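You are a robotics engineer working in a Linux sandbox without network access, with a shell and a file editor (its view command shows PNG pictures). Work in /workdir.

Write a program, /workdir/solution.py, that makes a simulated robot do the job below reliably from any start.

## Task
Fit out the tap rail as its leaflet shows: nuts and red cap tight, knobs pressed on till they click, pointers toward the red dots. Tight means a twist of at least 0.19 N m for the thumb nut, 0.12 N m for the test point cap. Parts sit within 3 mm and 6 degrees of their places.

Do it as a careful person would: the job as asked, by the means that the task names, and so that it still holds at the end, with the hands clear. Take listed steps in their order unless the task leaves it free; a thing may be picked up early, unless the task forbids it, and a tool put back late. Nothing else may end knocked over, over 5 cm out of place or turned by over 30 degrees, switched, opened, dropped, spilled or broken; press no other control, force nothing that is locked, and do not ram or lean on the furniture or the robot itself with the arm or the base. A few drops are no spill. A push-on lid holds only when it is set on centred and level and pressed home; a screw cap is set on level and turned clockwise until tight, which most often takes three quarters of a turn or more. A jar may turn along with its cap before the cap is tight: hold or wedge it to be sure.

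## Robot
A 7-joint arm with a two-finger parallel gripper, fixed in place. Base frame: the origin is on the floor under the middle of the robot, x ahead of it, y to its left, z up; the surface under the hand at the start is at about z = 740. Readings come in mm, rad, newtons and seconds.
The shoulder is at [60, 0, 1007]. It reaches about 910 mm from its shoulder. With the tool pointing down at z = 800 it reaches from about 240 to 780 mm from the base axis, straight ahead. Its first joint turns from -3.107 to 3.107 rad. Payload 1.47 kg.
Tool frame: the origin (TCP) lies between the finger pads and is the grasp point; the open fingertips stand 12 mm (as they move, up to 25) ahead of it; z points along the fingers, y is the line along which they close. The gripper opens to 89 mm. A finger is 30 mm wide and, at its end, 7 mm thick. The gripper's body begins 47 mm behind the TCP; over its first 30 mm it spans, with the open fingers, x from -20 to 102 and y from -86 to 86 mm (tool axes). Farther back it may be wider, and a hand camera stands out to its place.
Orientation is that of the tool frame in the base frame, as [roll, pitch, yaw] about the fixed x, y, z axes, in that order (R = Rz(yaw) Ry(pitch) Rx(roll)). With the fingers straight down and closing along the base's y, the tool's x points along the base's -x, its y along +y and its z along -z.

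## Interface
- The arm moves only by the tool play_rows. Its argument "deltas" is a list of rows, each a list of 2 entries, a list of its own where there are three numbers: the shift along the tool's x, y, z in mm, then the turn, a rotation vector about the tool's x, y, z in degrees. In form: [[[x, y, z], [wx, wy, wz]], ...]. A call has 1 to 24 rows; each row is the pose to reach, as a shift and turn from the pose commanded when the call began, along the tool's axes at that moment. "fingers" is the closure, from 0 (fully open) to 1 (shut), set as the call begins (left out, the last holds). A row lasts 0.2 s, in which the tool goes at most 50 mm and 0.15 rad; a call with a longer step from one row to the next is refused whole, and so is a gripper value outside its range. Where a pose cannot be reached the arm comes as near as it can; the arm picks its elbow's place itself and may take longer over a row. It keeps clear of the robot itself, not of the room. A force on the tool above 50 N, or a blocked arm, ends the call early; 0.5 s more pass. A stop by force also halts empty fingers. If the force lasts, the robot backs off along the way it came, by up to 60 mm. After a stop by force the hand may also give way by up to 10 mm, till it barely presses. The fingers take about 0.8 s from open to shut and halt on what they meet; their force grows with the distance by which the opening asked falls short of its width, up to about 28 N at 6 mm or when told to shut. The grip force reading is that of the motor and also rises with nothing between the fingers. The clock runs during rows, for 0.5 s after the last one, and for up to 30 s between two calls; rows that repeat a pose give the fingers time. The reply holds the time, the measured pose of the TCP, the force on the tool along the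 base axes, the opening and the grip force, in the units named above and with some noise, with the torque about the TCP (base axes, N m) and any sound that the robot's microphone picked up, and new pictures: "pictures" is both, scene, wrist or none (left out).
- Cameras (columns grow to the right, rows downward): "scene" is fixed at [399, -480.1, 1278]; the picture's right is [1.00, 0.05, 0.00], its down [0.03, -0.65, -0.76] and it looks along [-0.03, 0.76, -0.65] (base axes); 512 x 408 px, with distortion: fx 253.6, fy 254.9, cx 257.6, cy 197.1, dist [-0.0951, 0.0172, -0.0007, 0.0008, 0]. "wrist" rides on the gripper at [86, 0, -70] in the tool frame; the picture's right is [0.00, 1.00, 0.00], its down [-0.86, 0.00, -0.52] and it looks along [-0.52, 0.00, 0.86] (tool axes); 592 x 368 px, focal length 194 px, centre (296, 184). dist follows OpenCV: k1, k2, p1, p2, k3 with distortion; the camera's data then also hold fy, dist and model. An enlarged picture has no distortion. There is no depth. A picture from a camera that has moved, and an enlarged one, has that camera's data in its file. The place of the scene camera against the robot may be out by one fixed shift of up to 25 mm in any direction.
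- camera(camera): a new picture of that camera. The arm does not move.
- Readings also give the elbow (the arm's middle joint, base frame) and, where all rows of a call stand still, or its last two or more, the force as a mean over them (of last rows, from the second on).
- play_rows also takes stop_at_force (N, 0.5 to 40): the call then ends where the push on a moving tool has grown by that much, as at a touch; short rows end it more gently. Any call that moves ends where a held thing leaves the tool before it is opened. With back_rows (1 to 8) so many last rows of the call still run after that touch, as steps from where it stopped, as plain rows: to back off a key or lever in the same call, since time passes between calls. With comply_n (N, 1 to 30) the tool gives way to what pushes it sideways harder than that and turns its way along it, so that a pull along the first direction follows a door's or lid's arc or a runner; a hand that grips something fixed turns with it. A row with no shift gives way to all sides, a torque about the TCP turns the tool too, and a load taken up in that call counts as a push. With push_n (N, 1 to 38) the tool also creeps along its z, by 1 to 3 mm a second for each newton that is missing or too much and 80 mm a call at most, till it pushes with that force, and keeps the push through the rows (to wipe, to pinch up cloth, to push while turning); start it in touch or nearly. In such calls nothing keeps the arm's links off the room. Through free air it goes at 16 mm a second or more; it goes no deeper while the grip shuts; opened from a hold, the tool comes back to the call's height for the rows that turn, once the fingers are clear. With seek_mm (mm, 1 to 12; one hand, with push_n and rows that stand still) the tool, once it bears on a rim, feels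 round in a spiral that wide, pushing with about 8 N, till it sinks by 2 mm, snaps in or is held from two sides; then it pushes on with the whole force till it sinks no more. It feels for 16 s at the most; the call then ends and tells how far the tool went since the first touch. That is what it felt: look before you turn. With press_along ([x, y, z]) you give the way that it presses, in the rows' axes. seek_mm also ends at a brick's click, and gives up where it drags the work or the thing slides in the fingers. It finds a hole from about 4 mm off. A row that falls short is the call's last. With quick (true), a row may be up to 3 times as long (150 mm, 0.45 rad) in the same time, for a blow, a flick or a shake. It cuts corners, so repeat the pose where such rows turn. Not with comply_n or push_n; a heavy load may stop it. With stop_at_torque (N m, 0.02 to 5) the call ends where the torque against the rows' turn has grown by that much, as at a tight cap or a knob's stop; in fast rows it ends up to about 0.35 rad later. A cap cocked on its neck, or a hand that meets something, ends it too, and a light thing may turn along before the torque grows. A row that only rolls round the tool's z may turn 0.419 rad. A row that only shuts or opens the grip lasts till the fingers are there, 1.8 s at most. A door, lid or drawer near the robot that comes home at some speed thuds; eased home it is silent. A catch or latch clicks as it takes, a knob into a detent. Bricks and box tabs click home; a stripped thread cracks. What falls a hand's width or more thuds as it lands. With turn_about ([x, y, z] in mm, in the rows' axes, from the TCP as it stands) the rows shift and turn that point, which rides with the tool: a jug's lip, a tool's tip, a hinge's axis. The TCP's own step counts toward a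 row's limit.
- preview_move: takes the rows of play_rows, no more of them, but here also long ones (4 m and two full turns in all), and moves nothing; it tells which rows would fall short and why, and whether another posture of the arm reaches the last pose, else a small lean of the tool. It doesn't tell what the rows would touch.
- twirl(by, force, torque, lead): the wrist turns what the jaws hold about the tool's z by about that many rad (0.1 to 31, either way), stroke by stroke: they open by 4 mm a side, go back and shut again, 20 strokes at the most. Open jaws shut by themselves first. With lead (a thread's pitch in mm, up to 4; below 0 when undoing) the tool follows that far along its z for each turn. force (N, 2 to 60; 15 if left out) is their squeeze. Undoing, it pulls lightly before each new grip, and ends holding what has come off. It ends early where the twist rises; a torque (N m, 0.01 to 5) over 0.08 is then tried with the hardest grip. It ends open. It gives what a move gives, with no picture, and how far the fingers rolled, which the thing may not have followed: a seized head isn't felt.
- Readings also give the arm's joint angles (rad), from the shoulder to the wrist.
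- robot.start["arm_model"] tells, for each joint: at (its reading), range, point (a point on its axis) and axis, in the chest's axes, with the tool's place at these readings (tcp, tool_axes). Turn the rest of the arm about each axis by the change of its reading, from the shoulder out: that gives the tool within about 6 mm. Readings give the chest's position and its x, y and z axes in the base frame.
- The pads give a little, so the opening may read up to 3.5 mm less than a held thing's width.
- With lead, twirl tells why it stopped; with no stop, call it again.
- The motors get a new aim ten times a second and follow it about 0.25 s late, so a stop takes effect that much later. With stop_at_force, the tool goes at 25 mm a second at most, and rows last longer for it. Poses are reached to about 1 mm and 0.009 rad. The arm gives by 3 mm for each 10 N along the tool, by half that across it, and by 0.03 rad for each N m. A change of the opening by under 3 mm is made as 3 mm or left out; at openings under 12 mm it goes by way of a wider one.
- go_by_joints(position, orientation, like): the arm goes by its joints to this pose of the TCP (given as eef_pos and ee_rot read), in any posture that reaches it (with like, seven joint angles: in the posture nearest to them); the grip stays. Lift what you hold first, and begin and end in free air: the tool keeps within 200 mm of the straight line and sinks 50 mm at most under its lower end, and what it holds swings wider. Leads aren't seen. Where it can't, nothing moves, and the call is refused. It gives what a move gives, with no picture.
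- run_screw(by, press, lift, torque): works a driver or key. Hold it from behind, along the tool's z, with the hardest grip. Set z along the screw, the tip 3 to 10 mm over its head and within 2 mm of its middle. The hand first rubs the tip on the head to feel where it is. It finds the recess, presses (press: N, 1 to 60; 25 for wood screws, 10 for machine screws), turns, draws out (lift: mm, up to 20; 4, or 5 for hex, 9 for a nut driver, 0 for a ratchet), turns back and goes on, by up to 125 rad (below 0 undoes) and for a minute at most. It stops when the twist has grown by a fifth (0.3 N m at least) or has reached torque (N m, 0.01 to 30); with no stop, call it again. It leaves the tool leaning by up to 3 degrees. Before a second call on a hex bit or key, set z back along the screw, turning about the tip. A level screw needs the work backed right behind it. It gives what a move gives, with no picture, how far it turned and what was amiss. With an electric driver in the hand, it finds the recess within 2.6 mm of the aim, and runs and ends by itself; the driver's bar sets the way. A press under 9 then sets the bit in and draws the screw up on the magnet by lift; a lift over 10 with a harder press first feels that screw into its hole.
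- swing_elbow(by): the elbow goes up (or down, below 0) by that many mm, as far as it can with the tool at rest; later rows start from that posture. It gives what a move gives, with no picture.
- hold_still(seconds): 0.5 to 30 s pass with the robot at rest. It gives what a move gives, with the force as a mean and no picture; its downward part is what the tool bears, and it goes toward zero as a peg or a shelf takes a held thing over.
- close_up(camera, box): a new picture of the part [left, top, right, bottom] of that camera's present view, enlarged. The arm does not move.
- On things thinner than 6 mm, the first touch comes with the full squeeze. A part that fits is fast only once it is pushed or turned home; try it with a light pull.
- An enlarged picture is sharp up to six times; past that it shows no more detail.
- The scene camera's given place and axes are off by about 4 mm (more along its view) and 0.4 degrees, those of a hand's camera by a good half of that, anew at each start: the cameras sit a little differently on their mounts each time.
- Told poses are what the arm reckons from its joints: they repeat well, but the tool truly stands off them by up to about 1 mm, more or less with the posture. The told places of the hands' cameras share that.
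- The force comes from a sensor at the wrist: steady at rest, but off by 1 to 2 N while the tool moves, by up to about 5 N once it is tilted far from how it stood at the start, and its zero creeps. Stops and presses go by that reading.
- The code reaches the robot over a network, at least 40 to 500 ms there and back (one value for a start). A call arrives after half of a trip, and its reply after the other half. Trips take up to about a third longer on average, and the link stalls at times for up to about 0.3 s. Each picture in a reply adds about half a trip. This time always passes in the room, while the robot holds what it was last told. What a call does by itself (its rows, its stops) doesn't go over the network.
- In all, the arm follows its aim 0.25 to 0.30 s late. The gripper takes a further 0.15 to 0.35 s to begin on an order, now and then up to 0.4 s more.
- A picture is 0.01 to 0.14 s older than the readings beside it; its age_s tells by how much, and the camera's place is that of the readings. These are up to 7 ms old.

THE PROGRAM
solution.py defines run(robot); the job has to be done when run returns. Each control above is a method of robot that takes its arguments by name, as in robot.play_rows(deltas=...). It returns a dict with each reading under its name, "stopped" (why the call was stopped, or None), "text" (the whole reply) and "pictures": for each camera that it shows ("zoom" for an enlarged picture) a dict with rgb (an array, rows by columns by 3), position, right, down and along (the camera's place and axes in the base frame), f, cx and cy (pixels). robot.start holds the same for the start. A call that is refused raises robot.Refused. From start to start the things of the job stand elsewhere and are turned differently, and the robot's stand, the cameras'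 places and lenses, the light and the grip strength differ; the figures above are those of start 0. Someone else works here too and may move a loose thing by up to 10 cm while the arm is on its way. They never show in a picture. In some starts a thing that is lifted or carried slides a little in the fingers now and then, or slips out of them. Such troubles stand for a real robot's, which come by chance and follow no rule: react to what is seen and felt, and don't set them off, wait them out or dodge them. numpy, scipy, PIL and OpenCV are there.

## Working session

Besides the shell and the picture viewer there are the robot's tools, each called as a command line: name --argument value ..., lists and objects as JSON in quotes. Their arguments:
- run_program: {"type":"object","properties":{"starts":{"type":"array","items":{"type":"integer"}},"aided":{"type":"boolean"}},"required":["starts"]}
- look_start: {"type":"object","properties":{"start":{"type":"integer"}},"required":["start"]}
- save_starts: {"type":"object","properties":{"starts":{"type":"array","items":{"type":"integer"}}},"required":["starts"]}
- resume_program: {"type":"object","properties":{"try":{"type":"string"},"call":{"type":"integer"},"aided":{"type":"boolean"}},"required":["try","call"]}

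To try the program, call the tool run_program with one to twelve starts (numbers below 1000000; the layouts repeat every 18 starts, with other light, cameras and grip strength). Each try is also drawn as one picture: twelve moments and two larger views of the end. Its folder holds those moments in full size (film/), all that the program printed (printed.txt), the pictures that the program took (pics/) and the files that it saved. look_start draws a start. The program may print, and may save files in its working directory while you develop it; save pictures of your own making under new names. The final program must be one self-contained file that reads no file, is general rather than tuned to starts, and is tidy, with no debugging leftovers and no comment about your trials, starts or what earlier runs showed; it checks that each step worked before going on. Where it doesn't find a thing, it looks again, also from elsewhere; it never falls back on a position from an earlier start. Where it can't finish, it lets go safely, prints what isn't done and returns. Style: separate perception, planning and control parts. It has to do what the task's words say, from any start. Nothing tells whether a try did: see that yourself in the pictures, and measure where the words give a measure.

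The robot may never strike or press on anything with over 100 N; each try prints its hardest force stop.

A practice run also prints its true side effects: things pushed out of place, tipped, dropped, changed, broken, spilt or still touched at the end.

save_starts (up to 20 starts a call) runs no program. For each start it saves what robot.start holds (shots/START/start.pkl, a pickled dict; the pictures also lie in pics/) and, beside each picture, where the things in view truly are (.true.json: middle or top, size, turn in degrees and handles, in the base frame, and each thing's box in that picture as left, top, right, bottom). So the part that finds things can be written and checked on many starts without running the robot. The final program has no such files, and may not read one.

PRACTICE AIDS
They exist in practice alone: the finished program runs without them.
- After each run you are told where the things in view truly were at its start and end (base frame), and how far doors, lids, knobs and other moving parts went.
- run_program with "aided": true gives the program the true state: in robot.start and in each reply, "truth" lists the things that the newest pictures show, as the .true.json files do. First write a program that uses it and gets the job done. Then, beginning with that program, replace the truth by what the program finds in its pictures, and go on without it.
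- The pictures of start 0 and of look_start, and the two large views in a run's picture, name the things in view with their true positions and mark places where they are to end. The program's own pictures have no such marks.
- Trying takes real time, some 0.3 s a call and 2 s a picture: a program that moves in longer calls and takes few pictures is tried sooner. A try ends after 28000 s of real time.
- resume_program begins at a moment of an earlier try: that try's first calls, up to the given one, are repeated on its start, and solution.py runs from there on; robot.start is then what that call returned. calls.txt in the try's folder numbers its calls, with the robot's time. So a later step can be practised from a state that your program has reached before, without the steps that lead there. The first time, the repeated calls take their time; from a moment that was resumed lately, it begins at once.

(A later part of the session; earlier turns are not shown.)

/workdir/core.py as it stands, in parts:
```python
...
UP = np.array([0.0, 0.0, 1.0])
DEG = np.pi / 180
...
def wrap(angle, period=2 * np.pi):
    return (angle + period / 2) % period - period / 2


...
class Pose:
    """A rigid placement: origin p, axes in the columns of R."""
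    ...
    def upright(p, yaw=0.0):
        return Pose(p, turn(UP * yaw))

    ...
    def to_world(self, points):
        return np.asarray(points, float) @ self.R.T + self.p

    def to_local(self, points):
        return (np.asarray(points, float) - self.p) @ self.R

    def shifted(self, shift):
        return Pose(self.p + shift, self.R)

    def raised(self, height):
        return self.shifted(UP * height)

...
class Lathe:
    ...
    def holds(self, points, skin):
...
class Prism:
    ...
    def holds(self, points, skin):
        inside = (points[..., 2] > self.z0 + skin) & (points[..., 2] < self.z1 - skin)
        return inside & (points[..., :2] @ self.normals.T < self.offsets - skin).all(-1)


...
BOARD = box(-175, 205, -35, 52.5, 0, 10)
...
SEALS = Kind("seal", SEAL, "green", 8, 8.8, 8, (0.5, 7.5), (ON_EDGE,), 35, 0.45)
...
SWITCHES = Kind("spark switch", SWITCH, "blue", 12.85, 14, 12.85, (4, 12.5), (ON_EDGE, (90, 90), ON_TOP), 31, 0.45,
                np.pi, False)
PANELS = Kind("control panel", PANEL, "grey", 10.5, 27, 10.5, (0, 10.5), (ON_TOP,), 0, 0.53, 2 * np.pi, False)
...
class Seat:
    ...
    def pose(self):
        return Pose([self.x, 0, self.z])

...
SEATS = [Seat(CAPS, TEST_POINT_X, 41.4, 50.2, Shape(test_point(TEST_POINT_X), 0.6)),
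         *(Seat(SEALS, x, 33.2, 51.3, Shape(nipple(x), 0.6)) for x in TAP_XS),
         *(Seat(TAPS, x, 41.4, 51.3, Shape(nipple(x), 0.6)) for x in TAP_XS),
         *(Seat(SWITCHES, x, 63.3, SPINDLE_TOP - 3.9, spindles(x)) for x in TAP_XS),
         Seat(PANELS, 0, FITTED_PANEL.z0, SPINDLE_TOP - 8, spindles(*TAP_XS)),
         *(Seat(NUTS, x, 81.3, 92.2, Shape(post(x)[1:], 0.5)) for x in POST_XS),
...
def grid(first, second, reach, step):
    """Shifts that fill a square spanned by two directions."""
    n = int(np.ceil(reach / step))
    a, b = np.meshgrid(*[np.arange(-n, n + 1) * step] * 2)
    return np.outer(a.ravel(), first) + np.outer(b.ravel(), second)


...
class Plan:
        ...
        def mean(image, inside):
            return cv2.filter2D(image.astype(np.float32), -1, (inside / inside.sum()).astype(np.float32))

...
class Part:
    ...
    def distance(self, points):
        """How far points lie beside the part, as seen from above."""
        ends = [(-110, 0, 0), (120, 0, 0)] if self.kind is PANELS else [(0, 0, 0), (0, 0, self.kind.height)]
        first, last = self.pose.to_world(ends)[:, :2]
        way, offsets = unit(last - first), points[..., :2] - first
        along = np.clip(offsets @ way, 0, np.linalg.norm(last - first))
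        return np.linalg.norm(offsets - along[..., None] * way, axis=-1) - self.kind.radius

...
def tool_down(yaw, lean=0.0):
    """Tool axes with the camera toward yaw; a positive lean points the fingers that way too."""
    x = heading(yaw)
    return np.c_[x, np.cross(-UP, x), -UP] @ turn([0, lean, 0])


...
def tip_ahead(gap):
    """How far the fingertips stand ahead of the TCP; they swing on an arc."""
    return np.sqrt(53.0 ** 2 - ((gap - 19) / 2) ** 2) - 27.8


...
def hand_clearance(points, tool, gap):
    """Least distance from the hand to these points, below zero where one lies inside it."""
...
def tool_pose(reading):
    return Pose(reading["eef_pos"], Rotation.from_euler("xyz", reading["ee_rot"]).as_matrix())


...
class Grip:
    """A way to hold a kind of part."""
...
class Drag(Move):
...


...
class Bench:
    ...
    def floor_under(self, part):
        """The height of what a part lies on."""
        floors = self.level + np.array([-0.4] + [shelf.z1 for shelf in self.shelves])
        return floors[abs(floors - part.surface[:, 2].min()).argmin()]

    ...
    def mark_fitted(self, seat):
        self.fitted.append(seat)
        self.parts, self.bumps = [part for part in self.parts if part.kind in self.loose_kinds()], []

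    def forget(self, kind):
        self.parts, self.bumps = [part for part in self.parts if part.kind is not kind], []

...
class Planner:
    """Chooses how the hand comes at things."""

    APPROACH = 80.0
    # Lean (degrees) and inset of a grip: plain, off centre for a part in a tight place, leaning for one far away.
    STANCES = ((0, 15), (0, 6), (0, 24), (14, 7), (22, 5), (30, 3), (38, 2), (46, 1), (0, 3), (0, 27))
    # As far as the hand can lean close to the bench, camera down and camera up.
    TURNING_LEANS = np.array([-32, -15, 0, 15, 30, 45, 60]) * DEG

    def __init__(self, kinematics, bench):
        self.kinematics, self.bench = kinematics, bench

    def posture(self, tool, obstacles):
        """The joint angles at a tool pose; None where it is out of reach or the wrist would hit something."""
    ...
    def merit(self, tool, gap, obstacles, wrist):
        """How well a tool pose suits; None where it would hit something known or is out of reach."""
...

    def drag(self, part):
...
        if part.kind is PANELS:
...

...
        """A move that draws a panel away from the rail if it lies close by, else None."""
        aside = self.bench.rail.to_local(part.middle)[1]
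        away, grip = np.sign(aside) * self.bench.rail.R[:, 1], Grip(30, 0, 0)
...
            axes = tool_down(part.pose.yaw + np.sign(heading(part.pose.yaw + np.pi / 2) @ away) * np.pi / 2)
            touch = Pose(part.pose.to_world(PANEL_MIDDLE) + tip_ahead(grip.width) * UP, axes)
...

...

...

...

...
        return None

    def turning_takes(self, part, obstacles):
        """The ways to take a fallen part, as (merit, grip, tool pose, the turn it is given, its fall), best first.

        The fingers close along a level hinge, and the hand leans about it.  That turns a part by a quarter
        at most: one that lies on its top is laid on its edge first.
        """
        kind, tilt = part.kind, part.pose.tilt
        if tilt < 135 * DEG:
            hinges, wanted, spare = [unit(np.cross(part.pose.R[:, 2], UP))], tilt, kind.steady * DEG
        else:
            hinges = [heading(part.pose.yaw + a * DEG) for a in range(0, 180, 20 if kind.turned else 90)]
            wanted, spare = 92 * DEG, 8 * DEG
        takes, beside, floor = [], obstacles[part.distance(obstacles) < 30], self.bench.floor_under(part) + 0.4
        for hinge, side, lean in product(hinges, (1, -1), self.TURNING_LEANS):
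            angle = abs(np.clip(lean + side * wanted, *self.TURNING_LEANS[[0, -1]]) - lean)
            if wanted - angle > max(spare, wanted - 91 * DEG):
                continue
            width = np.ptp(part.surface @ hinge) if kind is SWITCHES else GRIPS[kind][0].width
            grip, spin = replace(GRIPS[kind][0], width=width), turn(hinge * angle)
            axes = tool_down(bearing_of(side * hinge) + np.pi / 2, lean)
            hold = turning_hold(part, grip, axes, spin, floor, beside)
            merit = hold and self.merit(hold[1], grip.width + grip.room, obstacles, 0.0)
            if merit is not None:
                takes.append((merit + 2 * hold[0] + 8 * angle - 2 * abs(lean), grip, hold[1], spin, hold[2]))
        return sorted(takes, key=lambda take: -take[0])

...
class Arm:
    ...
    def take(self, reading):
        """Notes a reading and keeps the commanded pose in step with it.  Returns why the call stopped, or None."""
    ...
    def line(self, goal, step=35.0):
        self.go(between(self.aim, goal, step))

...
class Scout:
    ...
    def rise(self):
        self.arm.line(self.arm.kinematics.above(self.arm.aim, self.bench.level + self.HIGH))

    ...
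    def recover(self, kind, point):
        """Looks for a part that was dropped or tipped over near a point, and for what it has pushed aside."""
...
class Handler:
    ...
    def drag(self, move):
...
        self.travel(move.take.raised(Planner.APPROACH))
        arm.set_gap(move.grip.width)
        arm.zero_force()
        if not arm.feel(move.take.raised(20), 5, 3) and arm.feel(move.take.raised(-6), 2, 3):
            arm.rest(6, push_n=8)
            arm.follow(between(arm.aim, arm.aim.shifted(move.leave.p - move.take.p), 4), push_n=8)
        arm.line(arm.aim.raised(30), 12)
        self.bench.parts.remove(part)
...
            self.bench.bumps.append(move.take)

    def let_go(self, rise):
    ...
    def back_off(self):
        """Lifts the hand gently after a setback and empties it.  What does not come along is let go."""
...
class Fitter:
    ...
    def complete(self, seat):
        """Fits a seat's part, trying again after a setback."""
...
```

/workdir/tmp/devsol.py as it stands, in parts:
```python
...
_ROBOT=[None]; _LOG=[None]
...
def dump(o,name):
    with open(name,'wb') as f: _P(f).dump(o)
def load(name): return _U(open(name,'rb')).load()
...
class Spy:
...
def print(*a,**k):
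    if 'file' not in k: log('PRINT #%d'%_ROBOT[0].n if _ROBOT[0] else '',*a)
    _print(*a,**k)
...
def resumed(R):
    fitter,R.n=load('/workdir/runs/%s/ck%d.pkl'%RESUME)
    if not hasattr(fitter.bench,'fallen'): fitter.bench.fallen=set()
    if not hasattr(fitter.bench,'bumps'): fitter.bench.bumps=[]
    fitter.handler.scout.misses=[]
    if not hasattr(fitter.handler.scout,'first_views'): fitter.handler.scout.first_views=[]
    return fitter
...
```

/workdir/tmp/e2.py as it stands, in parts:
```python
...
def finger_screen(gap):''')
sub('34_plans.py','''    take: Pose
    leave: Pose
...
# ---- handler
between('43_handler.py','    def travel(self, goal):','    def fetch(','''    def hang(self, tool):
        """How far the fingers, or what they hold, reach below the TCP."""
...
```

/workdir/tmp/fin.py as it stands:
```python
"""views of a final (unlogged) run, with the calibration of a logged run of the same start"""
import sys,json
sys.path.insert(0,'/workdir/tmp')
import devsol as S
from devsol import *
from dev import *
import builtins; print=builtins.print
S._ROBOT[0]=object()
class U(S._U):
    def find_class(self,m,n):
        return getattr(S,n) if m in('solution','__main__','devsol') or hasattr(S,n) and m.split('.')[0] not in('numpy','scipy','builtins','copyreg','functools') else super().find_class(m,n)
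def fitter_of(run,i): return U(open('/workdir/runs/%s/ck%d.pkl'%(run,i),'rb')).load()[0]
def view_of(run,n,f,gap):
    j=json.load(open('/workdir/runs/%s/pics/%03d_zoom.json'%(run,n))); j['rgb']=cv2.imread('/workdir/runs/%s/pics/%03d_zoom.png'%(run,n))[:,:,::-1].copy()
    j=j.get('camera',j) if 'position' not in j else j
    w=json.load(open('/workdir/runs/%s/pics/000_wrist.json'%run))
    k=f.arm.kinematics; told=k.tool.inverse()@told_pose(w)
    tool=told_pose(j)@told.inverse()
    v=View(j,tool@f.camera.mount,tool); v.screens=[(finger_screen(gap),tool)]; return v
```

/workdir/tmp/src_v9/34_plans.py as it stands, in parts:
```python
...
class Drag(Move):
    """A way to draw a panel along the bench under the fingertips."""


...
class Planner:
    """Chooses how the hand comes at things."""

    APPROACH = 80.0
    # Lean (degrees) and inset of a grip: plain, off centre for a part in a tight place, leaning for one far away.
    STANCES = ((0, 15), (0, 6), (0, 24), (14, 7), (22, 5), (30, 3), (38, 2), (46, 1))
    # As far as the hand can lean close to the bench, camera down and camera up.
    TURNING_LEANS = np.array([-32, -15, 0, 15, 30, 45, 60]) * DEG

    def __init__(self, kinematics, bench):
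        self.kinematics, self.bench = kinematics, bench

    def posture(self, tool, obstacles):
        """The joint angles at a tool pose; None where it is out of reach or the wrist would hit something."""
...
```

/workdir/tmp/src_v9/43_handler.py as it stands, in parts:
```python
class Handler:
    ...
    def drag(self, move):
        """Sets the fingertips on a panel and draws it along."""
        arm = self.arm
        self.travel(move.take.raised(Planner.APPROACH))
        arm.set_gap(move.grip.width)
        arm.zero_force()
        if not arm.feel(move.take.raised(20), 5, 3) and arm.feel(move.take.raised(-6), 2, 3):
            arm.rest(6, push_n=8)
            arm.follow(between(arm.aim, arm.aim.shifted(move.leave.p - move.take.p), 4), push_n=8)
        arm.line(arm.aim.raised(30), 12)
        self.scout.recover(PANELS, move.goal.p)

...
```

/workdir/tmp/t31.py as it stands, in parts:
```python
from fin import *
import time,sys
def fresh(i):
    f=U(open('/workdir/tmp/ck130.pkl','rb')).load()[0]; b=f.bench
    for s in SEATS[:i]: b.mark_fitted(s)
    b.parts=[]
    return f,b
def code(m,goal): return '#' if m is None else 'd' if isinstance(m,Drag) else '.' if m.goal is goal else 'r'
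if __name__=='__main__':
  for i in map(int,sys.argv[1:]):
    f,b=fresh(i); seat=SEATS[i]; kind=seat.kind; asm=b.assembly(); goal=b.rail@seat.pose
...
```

```bash
cd /workdir && cat > tmp/e.py <<'EOF'
from tmp.ed import *
sub('34_plans.py','''    """A way to draw a panel along the bench under the fingertips."""''','''    """A way to draw a part along under the fingertips."""''')
sub('34_plans.py','''    def drag(self, part):
        """A move that draws a panel away from the rail if it lies close by, else None."""
        aside = self.bench.rail.to_local(part.middle)[1]
        away, grip = np.sign(aside) * self.bench.rail.R[:, 1], Grip(30, 0, 0)
        if part.kind is PANELS and 40 < abs(aside) < 115:
''','''    def drag(self, part):
        """A move that draws a part out of a tight place by the rail, or None."""
        if part.kind is PANELS:
            return self.drag_on_bench(part)
        on_board = abs(self.bench.floor_under(part) - self.bench.level - BOARD.z1) < 1
        return next(filter(None, (self.drag_by(part, way) for way in self.ways_out(part))), None) if on_board else None

    def drag_on_bench(self, part):
        """A move that draws a panel away from the rail if it lies close by, else None."""
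        aside = self.bench.rail.to_local(part.middle)[1]
        away, grip = np.sign(aside) * self.bench.rail.R[:, 1], Grip(30, 0, 0)
        if 40 < abs(aside) < 115:
''')
sub('34_plans.py','''    def turning_takes(self, part, obstacles):
''','''    def ways_out(self, part):
        """Straight, free ways for a part on the rail's board: to more room on it, best first, then over its edge."""
        rail, assembly = self.bench.rail, self.bench.assembly()
        middle, surface = rail.to_local(part.middle), rail.to_local(part.surface[::2]) + UP
        side = np.sign(middle[1])
        to_edge = (side * (BOARD.outline[:, 1] - middle[1])).max()
        high = cKDTree(assembly.surface[assembly.surface[:, 2] > BOARD.z1 + 3, :2])

        def gain(way):
            return high.query((middle + way)[:2])[0] - high.query(middle[:2])[0]

        on = [np.array([x, side * y, 0]) for x in range(-32, 33, 4) for y in (0, to_edge - 3)]
        off = [np.array([x, side * (to_edge + part.kind.radius + 3), 0]) for x in (0, -8, 8)]
        on = sorted((way for way in on if gain(way) > 4), key=lambda way: 0.1 * abs(way[0]) - gain(way))
        return [rail.R @ way for way in on + off if BOARD.holds((middle + way) * [1, 0, 0] + 5 * UP, 5) and not any(
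            assembly.holds(surface + share * way, 0.8).any() for share in (0.25, 0.5, 0.75, 1))]

    def drag_by(self, part, way):
        """A move that draws a small part this way, with the shut fingertips as near to its top's middle as can be."""
        grip, surface, obstacles = Grip(6, 0, 0), part.surface, self.bench.obstacles(part)
        top, near = surface[surface[:, 2] > surface[:, 2].max() - 1], obstacles[part.distance(obstacles) < 130]
        for offset in sorted(grid(*self.bench.rail.R.T[:2], 20, 4), key=np.linalg.norm):
            for yaw in self.bench.rail.yaw + np.array([90, -90, 0, 180]) * DEG:
                touch = Pose(top.mean(0) + offset + tip_ahead(grip.width) * UP, tool_down(yaw))
                if ((abs(touch.to_local(top)[:, :2]) < [13, 8]).all(1).mean() > 0.2
                        and all(hand_clearance(near, touch.shifted(share * way), grip.width) > 2
                                for share in (0, 0.33, 0.66, 1))
                        and self.merit(touch, grip.width, obstacles, 0.0) is not None):
                    return Drag(part, grip, part.pose.shifted(way), touch, touch.shifted(way))
        return None

    def turning_takes(self, part, obstacles):
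''')
sub('34_plans.py','''((0, 15), (0, 6), (0, 24), (14, 7), (22, 5), (30, 3), (38, 2), (46, 1))''','''((0, 15), (0, 6), (0, 24), (14, 7), (22, 5), (30, 3), (38, 2), (46, 1), (0, 3), (0, 27))''')
sub('43_handler.py','''        """Sets the fingertips on a panel and draws it along."""
        arm = self.arm
''','''        """Sets the fingertips on a part and draws it along.  If it stays behind, that touch is not planned again."""
        arm, part = self.arm, move.part
''')
sub('43_handler.py','''        arm.line(arm.aim.raised(30), 12)
        self.scout.recover(PANELS, move.goal.p)
''','''        arm.line(arm.aim.raised(30), 12)
        self.bench.parts.remove(part)
        self.scout.recover(part.kind, move.goal.p)
        if any(np.linalg.norm(other.middle - part.middle) < 3 for other in self.bench.parts):
            self.bench.bumps.append(move.take)
''')
EOF
./py tmp/e.py && ./mkcore && cat core.py devrun.py > tmp/devsol.py; grep -n "^def grid" -A8 core.py; sed -n 70,120p devrun.py
cd tmp; cat > t34.py <<'EOF'
from t31 import *
for i in map(int,sys.argv[1:]):
    f,b=fresh(i); P=f.planner; seat=SEATS[i]; kind=seat.kind; asm=b.assembly()
    print(seat.name)
    for x,y in ((-43,23),(-56,21),(-35,31),(-35,40),(-35,49),(-70,-22),(-35,-27),(-35,-33),(0,48)):
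        local=Pose.upright([x,y,10],0.2 if kind is SWITCHES else 0); t=time.time()
        if asm.holds(local.to_world(kind.shape.surface),0.3).any(): continue
        part=Part(kind,b.rail@local,0.8,True); b.parts=[part]
        m=P.drag(part)
        print((x,y),m and (b.rail.to_local(m.goal.p)[:2].round(),'touch',b.rail.to_local(m.take.p)[:2].round(),round(wrap(m.take.yaw-b.rail.yaw)/DEG)),round(time.time()-t,1),flush=True)
EOF
export OMP_NUM_THREADS=1 OPENBLAS_NUM_THREADS=1
(timeout 200 ../py t34.py 2 8 > o34a.txt 2>&1 &) ; timeout 200 ../py t34.py 12 14 17 > o34b.txt 2>&1; sleep 1; cat o34a.txt o34b.txt
```

```text
529:def grid(first, second, reach, step):
530-    """Shifts that fill a square spanned by two directions."""
531-    n = int(np.ceil(reach / step))
532-    a, b = np.meshgrid(*[np.arange(-n, n + 1) * step] * 2)
533-    return np.outer(a.ravel(), first) + np.outer(b.ravel(), second)
534-
535-
536-def refine(views, shape, pose, slack, axes=np.eye(3), prior=None, blur=3.0):
537-    """Pulls a shape's edges onto those in the views.  Returns (share of edges matched, pose).
_wrap(Arm,'twirl',lambda r,s,*a:(r[1],(r[0] or '')[:30],s.pose.p[2]))
_wrap(Fitter,'insert',lambda r,s,seat,h:(r.p-seat.pose.p,))
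_complete=Fitter.complete
def complete(self,seat):
    i=SEATS.index(seat); R=_ROBOT[0]
    self.handler.scout.scene=None
    dump((self,R.n),'ck%d.pkl'%i); log('SEAT',i,seat.name,'call',R.n,'t',R.t,'real',round(_time.time()-_T0[0]),'j',self.arm.joints)
    _complete(self,seat)
Fitter.complete=complete
_print=print
def print(*a,**k):
    if 'file' not in k: log('PRINT #%d'%_ROBOT[0].n if _ROBOT[0] else '',*a)
    _print(*a,**k)
_look=HandCamera.look
def look_and_keep(self,target,zoom):
    v=_look(self,target,zoom)
    with open('views.pkl','ab') as f: _P(f).dump((_ROBOT[0].n,cv2.imencode('.png',v.rgb)[1],v.camera,v.tool,v.f,v.centre,self.arm.gap))
    return v
HandCamera.look=look_and_keep
def views_of(run):
    f=open('/workdir/runs/%s/views.pkl'%run,'rb'); out={}
    while True:
        try: n,rgb,cam,tool,fl,c,gap=_U(f).load()
        except EOFError: return out
        v=View(dict(rgb=cv2.imdecode(rgb,1),f=fl,cx=c[0]+.5,cy=c[1]+.5),cam,tool); v.screens=[(finger_screen(gap),tool)]; v.gap=gap; out[n]=v
_run=run; _T0=[0]; RESUME=None; LAST=19
def resumed(R):
    fitter,R.n=load('/workdir/runs/%s/ck%d.pkl'%RESUME)
    if not hasattr(fitter.bench,'fallen'): fitter.bench.fallen=set()
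    if not hasattr(fitter.bench,'bumps'): fitter.bench.bumps=[]
    fitter.handler.scout.misses=[]
    if not hasattr(fitter.handler.scout,'first_views'): fitter.handler.scout.first_views=[]
    return fitter
def run(robot):
    R=_ROBOT[0]=Spy(robot); _LOG[0]=open('log.txt','w'); _T0[0]=_time.time()
    if not RESUME or not robot.start['time']: return _run(R)
    fitter=resumed(R)
    try:
        for seat in SEATS[RESUME[1]:LAST]: fitter.complete(seat)
    except Setback as e: print('Stopped',e)
    fitter.handler.back_off(); fitter.handler.scout.rise()
seal at x = 0 on the rail
(-43, 23) None 0.1
(-56, 21) None 0.1
(-35, 31) None 0.1
(-35, 40) None 0.1
(-35, 49) None 0.1
(-70, -22) None 0.1
(-35, -27) None 0.1
(-35, -33) None 0.1
(0, 48) None 0.1
spark switch at x = 0 on the rail
(-35, 31) None 0.1
(-35, 40) None 0.1
(-35, 49) None 0.1
(-35, -27) None 0.1
(-35, -33) None 0.1
thumb nut at x = 122 on the rail
(-35, 31) None 0.1
(-35, 40) None 0.1
(-35, 49) None 0.1
(-35, -27) None 0.2
(-35, -33) None 0.2
bezel at x = 0 on the rail
(-35, 31) None 0.2
(-35, 40) None 0.2
(-35, 49) None 0.1
(-35, -33) None 0.1
knob at x = 0 on the rail
(-35, 31) None 0.2
(-35, 40) None 0.2
(-35, 49) None 0.2
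(-35, -33) None 0.2
```

```bash
cd /workdir && cat > tmp/e.py <<'EOF'
from tmp.ed import *
sub('34_plans.py','''BOARD.holds((middle + way) * [1, 0, 0] + 5 * UP, 5)''','''BOARD.holds((middle + way) * [1, 0, 0] + 5 * UP, 3)''')
EOF
./py tmp/e.py && ./mkcore && cat core.py devrun.py > tmp/devsol.py; cd tmp
export OMP_NUM_THREADS=1 OPENBLAS_NUM_THREADS=1
(timeout 150 ../py t34.py 2 8 > o34a.txt 2>&1 &) ; timeout 150 ../py t34.py 12 14 17 > o34b.txt 2>&1; sleep 1; cat o34a.txt o34b.txt
```

```text
seal at x = 0 on the rail
(-43, 23) (array([-35.,  49.]), 'touch', array([-39.,  31.]), 0) 0.4
(-56, 21) None 3.3
(-35, 31) (array([-35.,  49.]), 'touch', array([-35.,  31.]), 0) 0.1
(-35, 40) (array([-35.,  64.]), 'touch', array([-35.,  40.]), 0) 0.1
(-35, 49) (array([-35.,  64.]), 'touch', array([-35.,  49.]), 90) 0.1
(-70, -22) (array([-70., -32.]), 'touch', array([-74., -30.]), -90) 0.2
(-35, -27) (array([-35., -32.]), 'touch', array([-35., -31.]), 90) 0.1
(-35, -33) (array([-35., -47.]), 'touch', array([-35., -33.]), 90) 0.1
(0, 48) (array([-32.,  49.]), 'touch', array([ 0., 56.]), 90) 0.2
spark switch at x = 0 on the rail
(-35, 31) (array([-35.,  49.]), 'touch', array([-31.,  31.]), 180) 0.2
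(-35, 40) (array([-35.,  69.]), 'touch', array([-39.,  40.]), 0) 0.1
(-35, 49) (array([-35.,  69.]), 'touch', array([-35.,  49.]), 90) 0.1
(-35, -27) (array([-35., -32.]), 'touch', array([-31., -31.]), 180) 0.3
(-35, -33) (array([-35., -52.]), 'touch', array([-31., -33.]), 180) 0.2
thumb nut at x = 122 on the rail
(-35, 31) (array([-35.,  49.]), 'touch', array([-35.,  47.]), 90) 2.2
(-35, 40) (array([-35.,  49.]), 'touch', array([-35.,  48.]), 90) 0.8
(-35, 49) (array([-35.,  68.]), 'touch', array([-35.,  49.]), 90) 0.1
(-35, -27) None 38.8
(-35, -33) (array([-35., -51.]), 'touch', array([-35., -49.]), 90) 1.8
bezel at x = 0 on the rail
(-35, 31) None 10.2
(-35, 40) (array([-35.,  49.]), 'touch', array([-35.,  52.]), 90) 0.7
(-35, 49) (array([-35.,  73.]), 'touch', array([-35.,  53.]), 90) 0.3
(-35, -33) None 3.2
knob at x = 0 on the rail
(-35, 31) None 11.3
(-35, 40) (array([-35.,  49.]), 'touch', array([-35.,  48.]), 90) 0.5
(-35, 49) (array([-35.,  72.]), 'touch', array([-35.,  49.]), 90) 0.2
(-35, -33) None 3.5
```

```bash
cd /workdir && mkdir -p runs/rebuilt130 && cat > tmp/t35.py <<'EOF'
from t31 import *
f=U(open('/workdir/tmp/ck130.pkl','rb')).load()[0]; b=f.bench
for s in SEATS[:3]: b.mark_fitted(s)
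b.forget(SEALS); b.fallen.add(SEALS)
S.dump((f,565),'/workdir/runs/rebuilt130/ck3.pkl')
print([(p.kind.name,b.rail.to_local(p.pose.p)[:2].round()) for p in b.parts])
EOF
cd tmp && ../py t35.py && cd .. && cat > exp.py <<'EOF'


def run(robot):
    global RESUME
    R=_ROBOT[0]=Spy(robot); _LOG[0]=open('log.txt','w'); _T0[0]=_time.time()
    RESUME=('rebuilt130',3)
    f=resumed(R); f.arm.aim=tool_pose(robot.start); f.arm.take(robot.start)
    f.handler.scout.recover(SEALS,f.bench.rail.to_world([0,0,0]))
    try: f.complete(SEATS[3])
    except Setback as e: print('Stopped',e)
    f.handler.back_off(); f.handler.scout.rise()
EOF
./mkexp
```

```text
[('knob', array([269., -17.])), ('knob', array([284., 138.])), ('knob', array([  -5., -145.])), ('control panel', array([-78., 118.])), ('spark switch', array([ 297., -130.])), ('thumb nut', array([ -82., -130.])), ('thumb nut', array([ -99., -248.])), ('bezel', array([ 201., -116.])), ('bezel', array([  74., -138.])), ('spark switch', array([182., 152.])), ('bezel', array([138., -79.])), ('spark switch', array([128., 113.])), ('tap', array([-165., -153.])), ('tap', array([-130.,  -48.])), ('tap', array([-287., -145.]))]
```

resume_program --try "088_start130" --call 565

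```text
start 130: the program ran to its end; ended at 3448 s after 801 calls; force stops 0; side effects: none; picture: runs/090_start130/film.png
truly, at the start (base frame, mm): tap seal middle [153.0, -454.0, 744.0], turned -87.0 degrees; gas tap middle [415.0, -393.0, 776.0], turned -67.0 degrees; spark switch middle [-12.0, -657.0, 746.0], turned 156.0 degrees; bezel middle [40.0, -405.0, 744.0], turned 127.0 degrees; tap seal middle [438.0, -733.0, 744.0], turned -61.0 degrees; gas tap middle [236.0, -484.0, 776.0], turned 39.0 degrees; spark switch middle [-66.0, -695.0, 746.0], turned 154.0 degrees; bezel middle [-23.0, -464.0, 744.0], turned 180.0 degrees; tap seal middle [372.0, -581.0, 744.0], turned -50.0 degrees; gas tap middle [276.0, -378.0, 776.0], turned 19.0 degrees; spark switch middle [-182.0, -413.0, 746.0], turned -168.0 degrees; bezel middle [-85.0, -427.0, 744.0], turned -175.0 degrees; control panel middle [188.0, -660.0, 745.0], turned 173.0 degrees; control knob middle [120.0, -398.0, 753.0], turned -41.0 degrees; control knob middle [-154.0, -526.0, 753.0], turned -50.0 degrees; control knob middle [-170.0, -681.0, 753.0], turned -161.0 degrees
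truly, at the end (base frame, mm): 
seal at x = 70 on the rail: no seal can be gripped
seal at x = 70 on the rail: no seal can be gripped
seal at x = 70 on the rail: no seal can be gripped
seal at x = 70 on the rail: no seal can be gripped
seal at x = 70 on the rail: no seal can be gripped
seal at x = 70 on the rail: no seal can be gripped
seal at x = 70 on the rail: no seal can be gripped
seal at x = 70 on the rail: no seal can be gripped
Stopped the seal at x = 70 on the rail could not be fitted
```

```bash
cd /workdir; head -40 runs/090_start130/log.txt | cut -c1-260
```

```text
   examine #580 seal [ 159.42 -567.28] -> 0.68 [ 159.36 -566.77  756.38] axis [-0. -0.  1.]
SEAT 3 seal at x = 70 on the rail call 580 t 1348.1 real 30 j [-1.13  0.34  0.01  1.56 -0.31  1.3  -1.37]
   sight_seated 0.1 [ 0.08 -0.07 16.05] 0.0
   next_move Drag seal RELOCATE to [ 151.17 -593.38  752.16] tilt 0 -> 0 grip 6+0 lean 0 -> 0 clear 2.65 60.0
   feel met at [ 0.23 -0.56  5.86] [ 0.22 -0.23  1.06] [ 0.02  0.01 -0.04]
   examine #609 seal [ 163.9  -563.92] -> 0.59 [ 163.89 -563.94  754.84] axis [-0.  0.  1.]
   next_move Drag seal RELOCATE to [ 151.85 -593.38  750.66] tilt 0 -> 0 grip 6+0 lean 0 -> 0 clear 2.54 60.0
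   feel met at [ 0.55 -0.87  7.07] [-0.29  0.29  1.37] [-0.01 -0.04 -0.04]
   examine #635 seal [ 159.69 -572.53] -> 0.71 [ 159.82 -572.68  755.71] axis [-0. -0.  1.]
   next_move Drag seal RELOCATE to [ 151.63 -593.38  751.56] tilt 0 -> 0 grip 6+0 lean 0 -> 0 clear 2.74 60.0
   feel met at [ 0.14 -0.19  6.56] [ 0.25 -0.44  0.64] [ 0.06  0.01 -0.03]
   examine #660 seal [ 161.61 -570.27] -> 0.7 [ 161.29 -570.67  755.8 ] axis [-0. -0.  1.]
   next_move Drag seal RELOCATE to [ 149.54 -593.38  751.59] tilt 0 -> 0 grip 6+0 lean 0 -> 0 clear 4.85 60.0
   feel met at [ 0.46 -0.67  5.83] [-0.2  -0.45  0.78] [-0.03 -0.13 -0.05]
   examine #685 seal [ 160.85 -568.51] -> 0.69 [ 160.64 -568.66  755.01] axis [-0. -0.  1.]
   next_move none
PRINT #685 seal at x = 70 on the rail: no seal can be gripped
   sight_seated 0.11 [ 0.07 -0.05 16.41] 0.0
   survey 0 knob 0.84 -153,-526; knob 0.79 -168,-681; knob 0.72 121,-397; control 0.89 194,-661; spark s 0.84 -181,-413; thumb n 0.82 198,-412; thumb n 0.80 215,-294; bezel 0.80 42,-405; bezel 0.79 -84,-427; spark s 0.77 -66,-695; bezel 0.74 -22,-464; spark s 
   examine #728 seal [ 160.67 -568.88] -> 0.69 [ 160.76 -568.53  755.3 ] axis [-0. -0.  1.]
   next_move Drag seal RELOCATE to [ 148.73 -593.38  751.3 ] tilt 0 -> 0 grip 6+0 lean 0 -> 0 clear 5.66 60.0
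   feel met at [-0.33 -0.09  6.82] [-0.12 -0.11  0.68] [ 0.11 -0.07 -0.03]
   examine #753 seal [ 161.77 -564.74] -> 0.67 [ 161.53 -565.1   755.89] axis [-0. -0.  1.]
   next_move Drag seal RELOCATE to [ 149.7  -593.38  751.7 ] tilt 0 -> 0 grip 6+0 lean 0 -> 0 clear 4.34 60.0
   feel met at [ 0.1  -1.18  6.32] [ 0.1  -0.16  1.24] [ 0.07 -0.04 -0.03]
   examine #779 seal [ 161.14 -563.36] -> 0.59 [ 161.27 -563.31  754.74] axis [-0.  0.  1.]
   next_move Drag seal RELOCATE to [ 149.09 -593.38  750.57] tilt 0 -> 0 grip 6+0 lean 0 -> 0 clear 2.93 60.0
   feel met at [ 0.   -0.79  7.16] [0.16 0.32 1.51] [ 0.09 -0.11 -0.03]
   examine #804 seal [ 162.61 -564.21] -> 0.67 [ 162.55 -564.52  755.68] axis [-0.  0.  1.]
   next_move none
PRINT #804 seal at x = 70 on the rail: no seal can be gripped
   sight_seated 0.1 [ 0.06 -0.04 16.32] 0.0
   survey 0 knob 0.83 -152,-526; knob 0.80 -169,-681; knob 0.73 120,-397; control 0.89 194,-661; spark s 0.85 -181,-413; thumb n 0.82 199,-413; bezel 0.79 42,-405; bezel 0.79 -85,-427; thumb n 0.78 215,-295; spark s 0.77 -66,-695; bezel 0.73 -23,-463; spark s 
   examine #847 seal [ 162.35 -564.27] -> 0.66 [ 162.84 -564.37  755.66] axis [-0.  0.  1.]
   next_move Drag seal RELOCATE to [ 150.8  -593.38  751.66] tilt 0 -> 0 grip 6+0 lean 0 -> 0 clear 3.59 60.0
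   feel met at [ 0.3  -0.94  6.07] [-0.14 -0.44  1.05] [ 0.16 -0.01 -0.04]
   examine #872 seal [ 163.99 -563.61] -> 0.67 [ 163.71 -563.75  755.8 ] axis [-0.  0.  1.]
   next_move Drag seal RELOCATE to [ 151.91 -593.38  751.64] tilt 0 -> 0 grip 6+0 lean 0 -> 0 clear 2.47 60.0
   feel met at [-0.12 -0.78  5.88] [-0.13 -0.65  2.62] [ 0.12 -0.07 -0.05]
   examine #897 seal [ 162.36 -564.78] -> 0.67 [ 162.11 -565.21  755.62] axis [-0.  0.  1.]
```

```bash
cd /workdir && cp -r src tmp/src_drag_experiment && cp tmp/src_v9/*.py src/ && ./mkcore && cp tmp/final_v9.py solution.py && : > exp.py
cmp solution.py core.py && cmp solution.py runs/088_start130/solution.py && cmp solution.py runs/088_start119/solution.py && echo "solution.py is the file that ran in the last batch"
mkdir -p /tmp/alone && cp solution.py /tmp/alone/ && (cd /tmp/alone && python3 -c "import solution; print('imports alone, run:', callable(solution.run))")
grep -nE "open\(|pickle|truth|np\.load|imread|imwrite" solution.py || echo "no file access, no use of the truth"
echo "drags: $(grep -c 'next_move Drag' runs/090_start130/log.txt)"; grep -E "STOP|HEARD" runs/090_start130/log.txt | head; grep examine runs/090_start130/log.txt | tail -2
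for s in $(seq 119 130); do echo "== $s"; grep -v "no seal can be gripped" runs/088_start$s/printed.txt | cut -c1-120; done
```

```text
solution.py is the file that ran in the last batch
imports alone, run: True
no file access, no use of the truth
drags: 18
   examine #1322 seal [ 165.15 -565.66] -> 0.62 [ 164.85 -565.39  754.29] axis [-0.  0.  1.]
   examine #1365 seal [ 164.45 -565.81] -> 0.61 [ 164.88 -565.07  754.99] axis [0. 0. 1.]
== 119
The tap rail is fitted out.
== 120
seal at x = -70 on the rail: it is not in its place
The tap rail is fitted out.
== 121
seal at x = 0 on the rail: it is not in its place
bezel at x = 70 on the rail: the arm did not arrive: stopped in row 4: the held thing left the tool; the commanded pose 
The tap rail is fitted out.
== 122
The tap rail is fitted out.
== 123
knob at x = 70 on the rail: it does not point to its dot
The tap rail is fitted out.
== 124
seal at x = -70 on the rail: the arm did not arrive: stopped in row 8: the held thing left the tool; the commanded pose 
The tap rail is fitted out.
== 125
The tap rail is fitted out.
== 126
thumb nut at x = -112 on the rail: the arm did not arrive: stopped in row 5: the held thing left the tool; the commanded
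The tap rail is fitted out.
== 127
control panel at x = 0 on the rail: the arm did not arrive: stopped in row 5: the held thing left the tool; the commande
knob at x = -70 on the rail: the arm did not arrive: stopped in row 5: the held thing left the tool; the commanded pose 
knob at x = 0 on the rail: the arm did not arrive: stopped in row 5: the held thing left the tool; the commanded pose is
The tap rail is fitted out.
== 128
bezel at x = -70 on the rail: the arm did not arrive: stopped in row 4: the held thing left the tool; the commanded pose
The tap rail is fitted out.
== 129
seal at x = 0 on the rail: the seal has moved in the fingers
spark switch at x = 70 on the rail: the arm did not arrive: stopped in row 5: the held thing left the tool; the commande
knob at x = -70 on the rail: it does not point to its dot
The tap rail is fitted out.
== 130
seal at x = 0 on the rail: the seal has moved in the fingers
Stopped: the seal at x = 70 on the rail could not be fitted.
Not done: seal at x = 70 on the rail; tap at x = -70 on the rail; tap at x = 0 on the rail; tap at x = 70 on the rail; s
```

View /workdir/runs/090_start130/film.png

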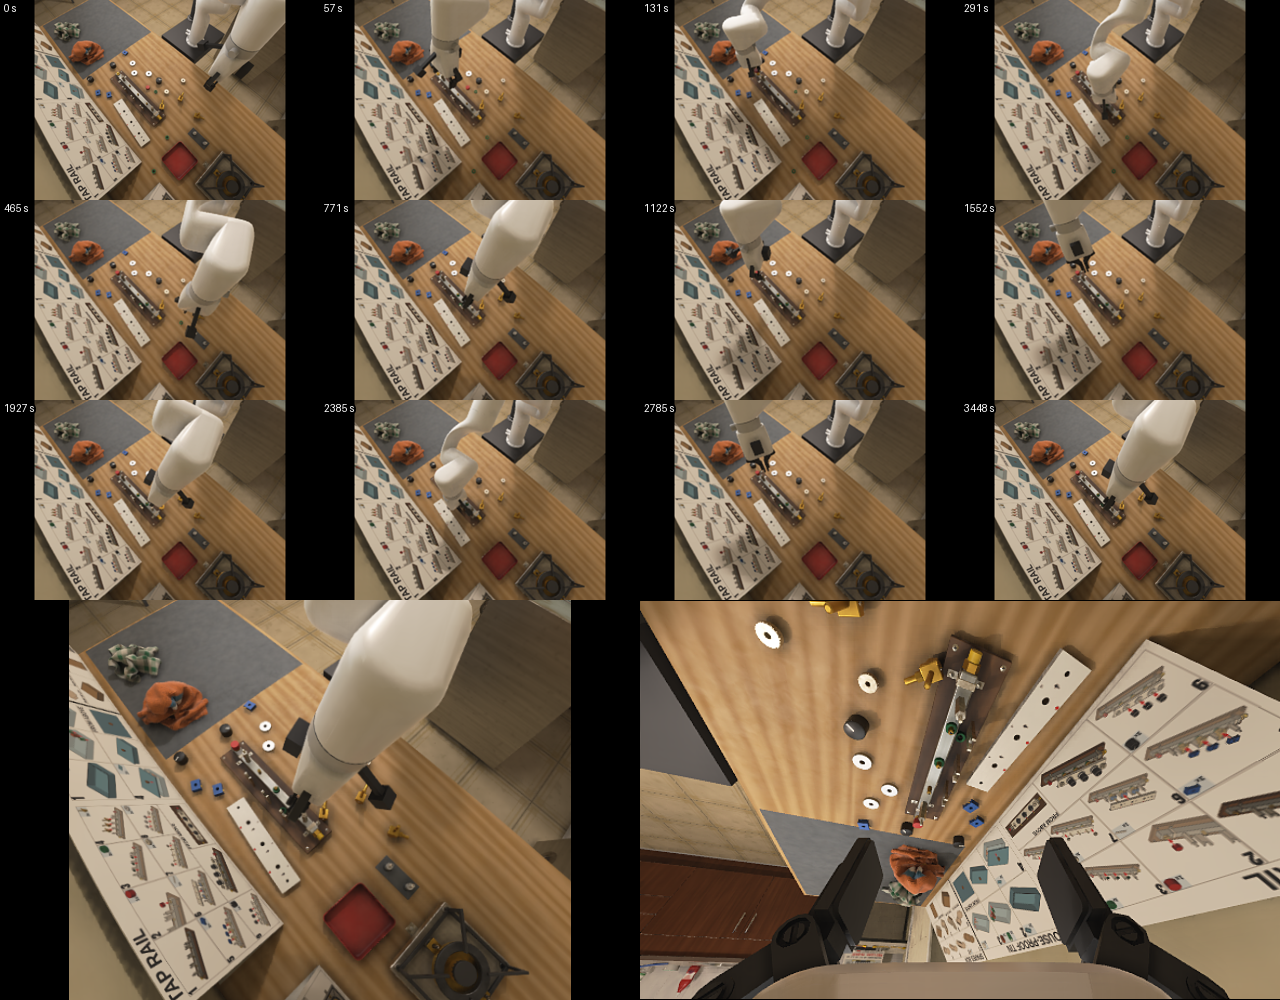

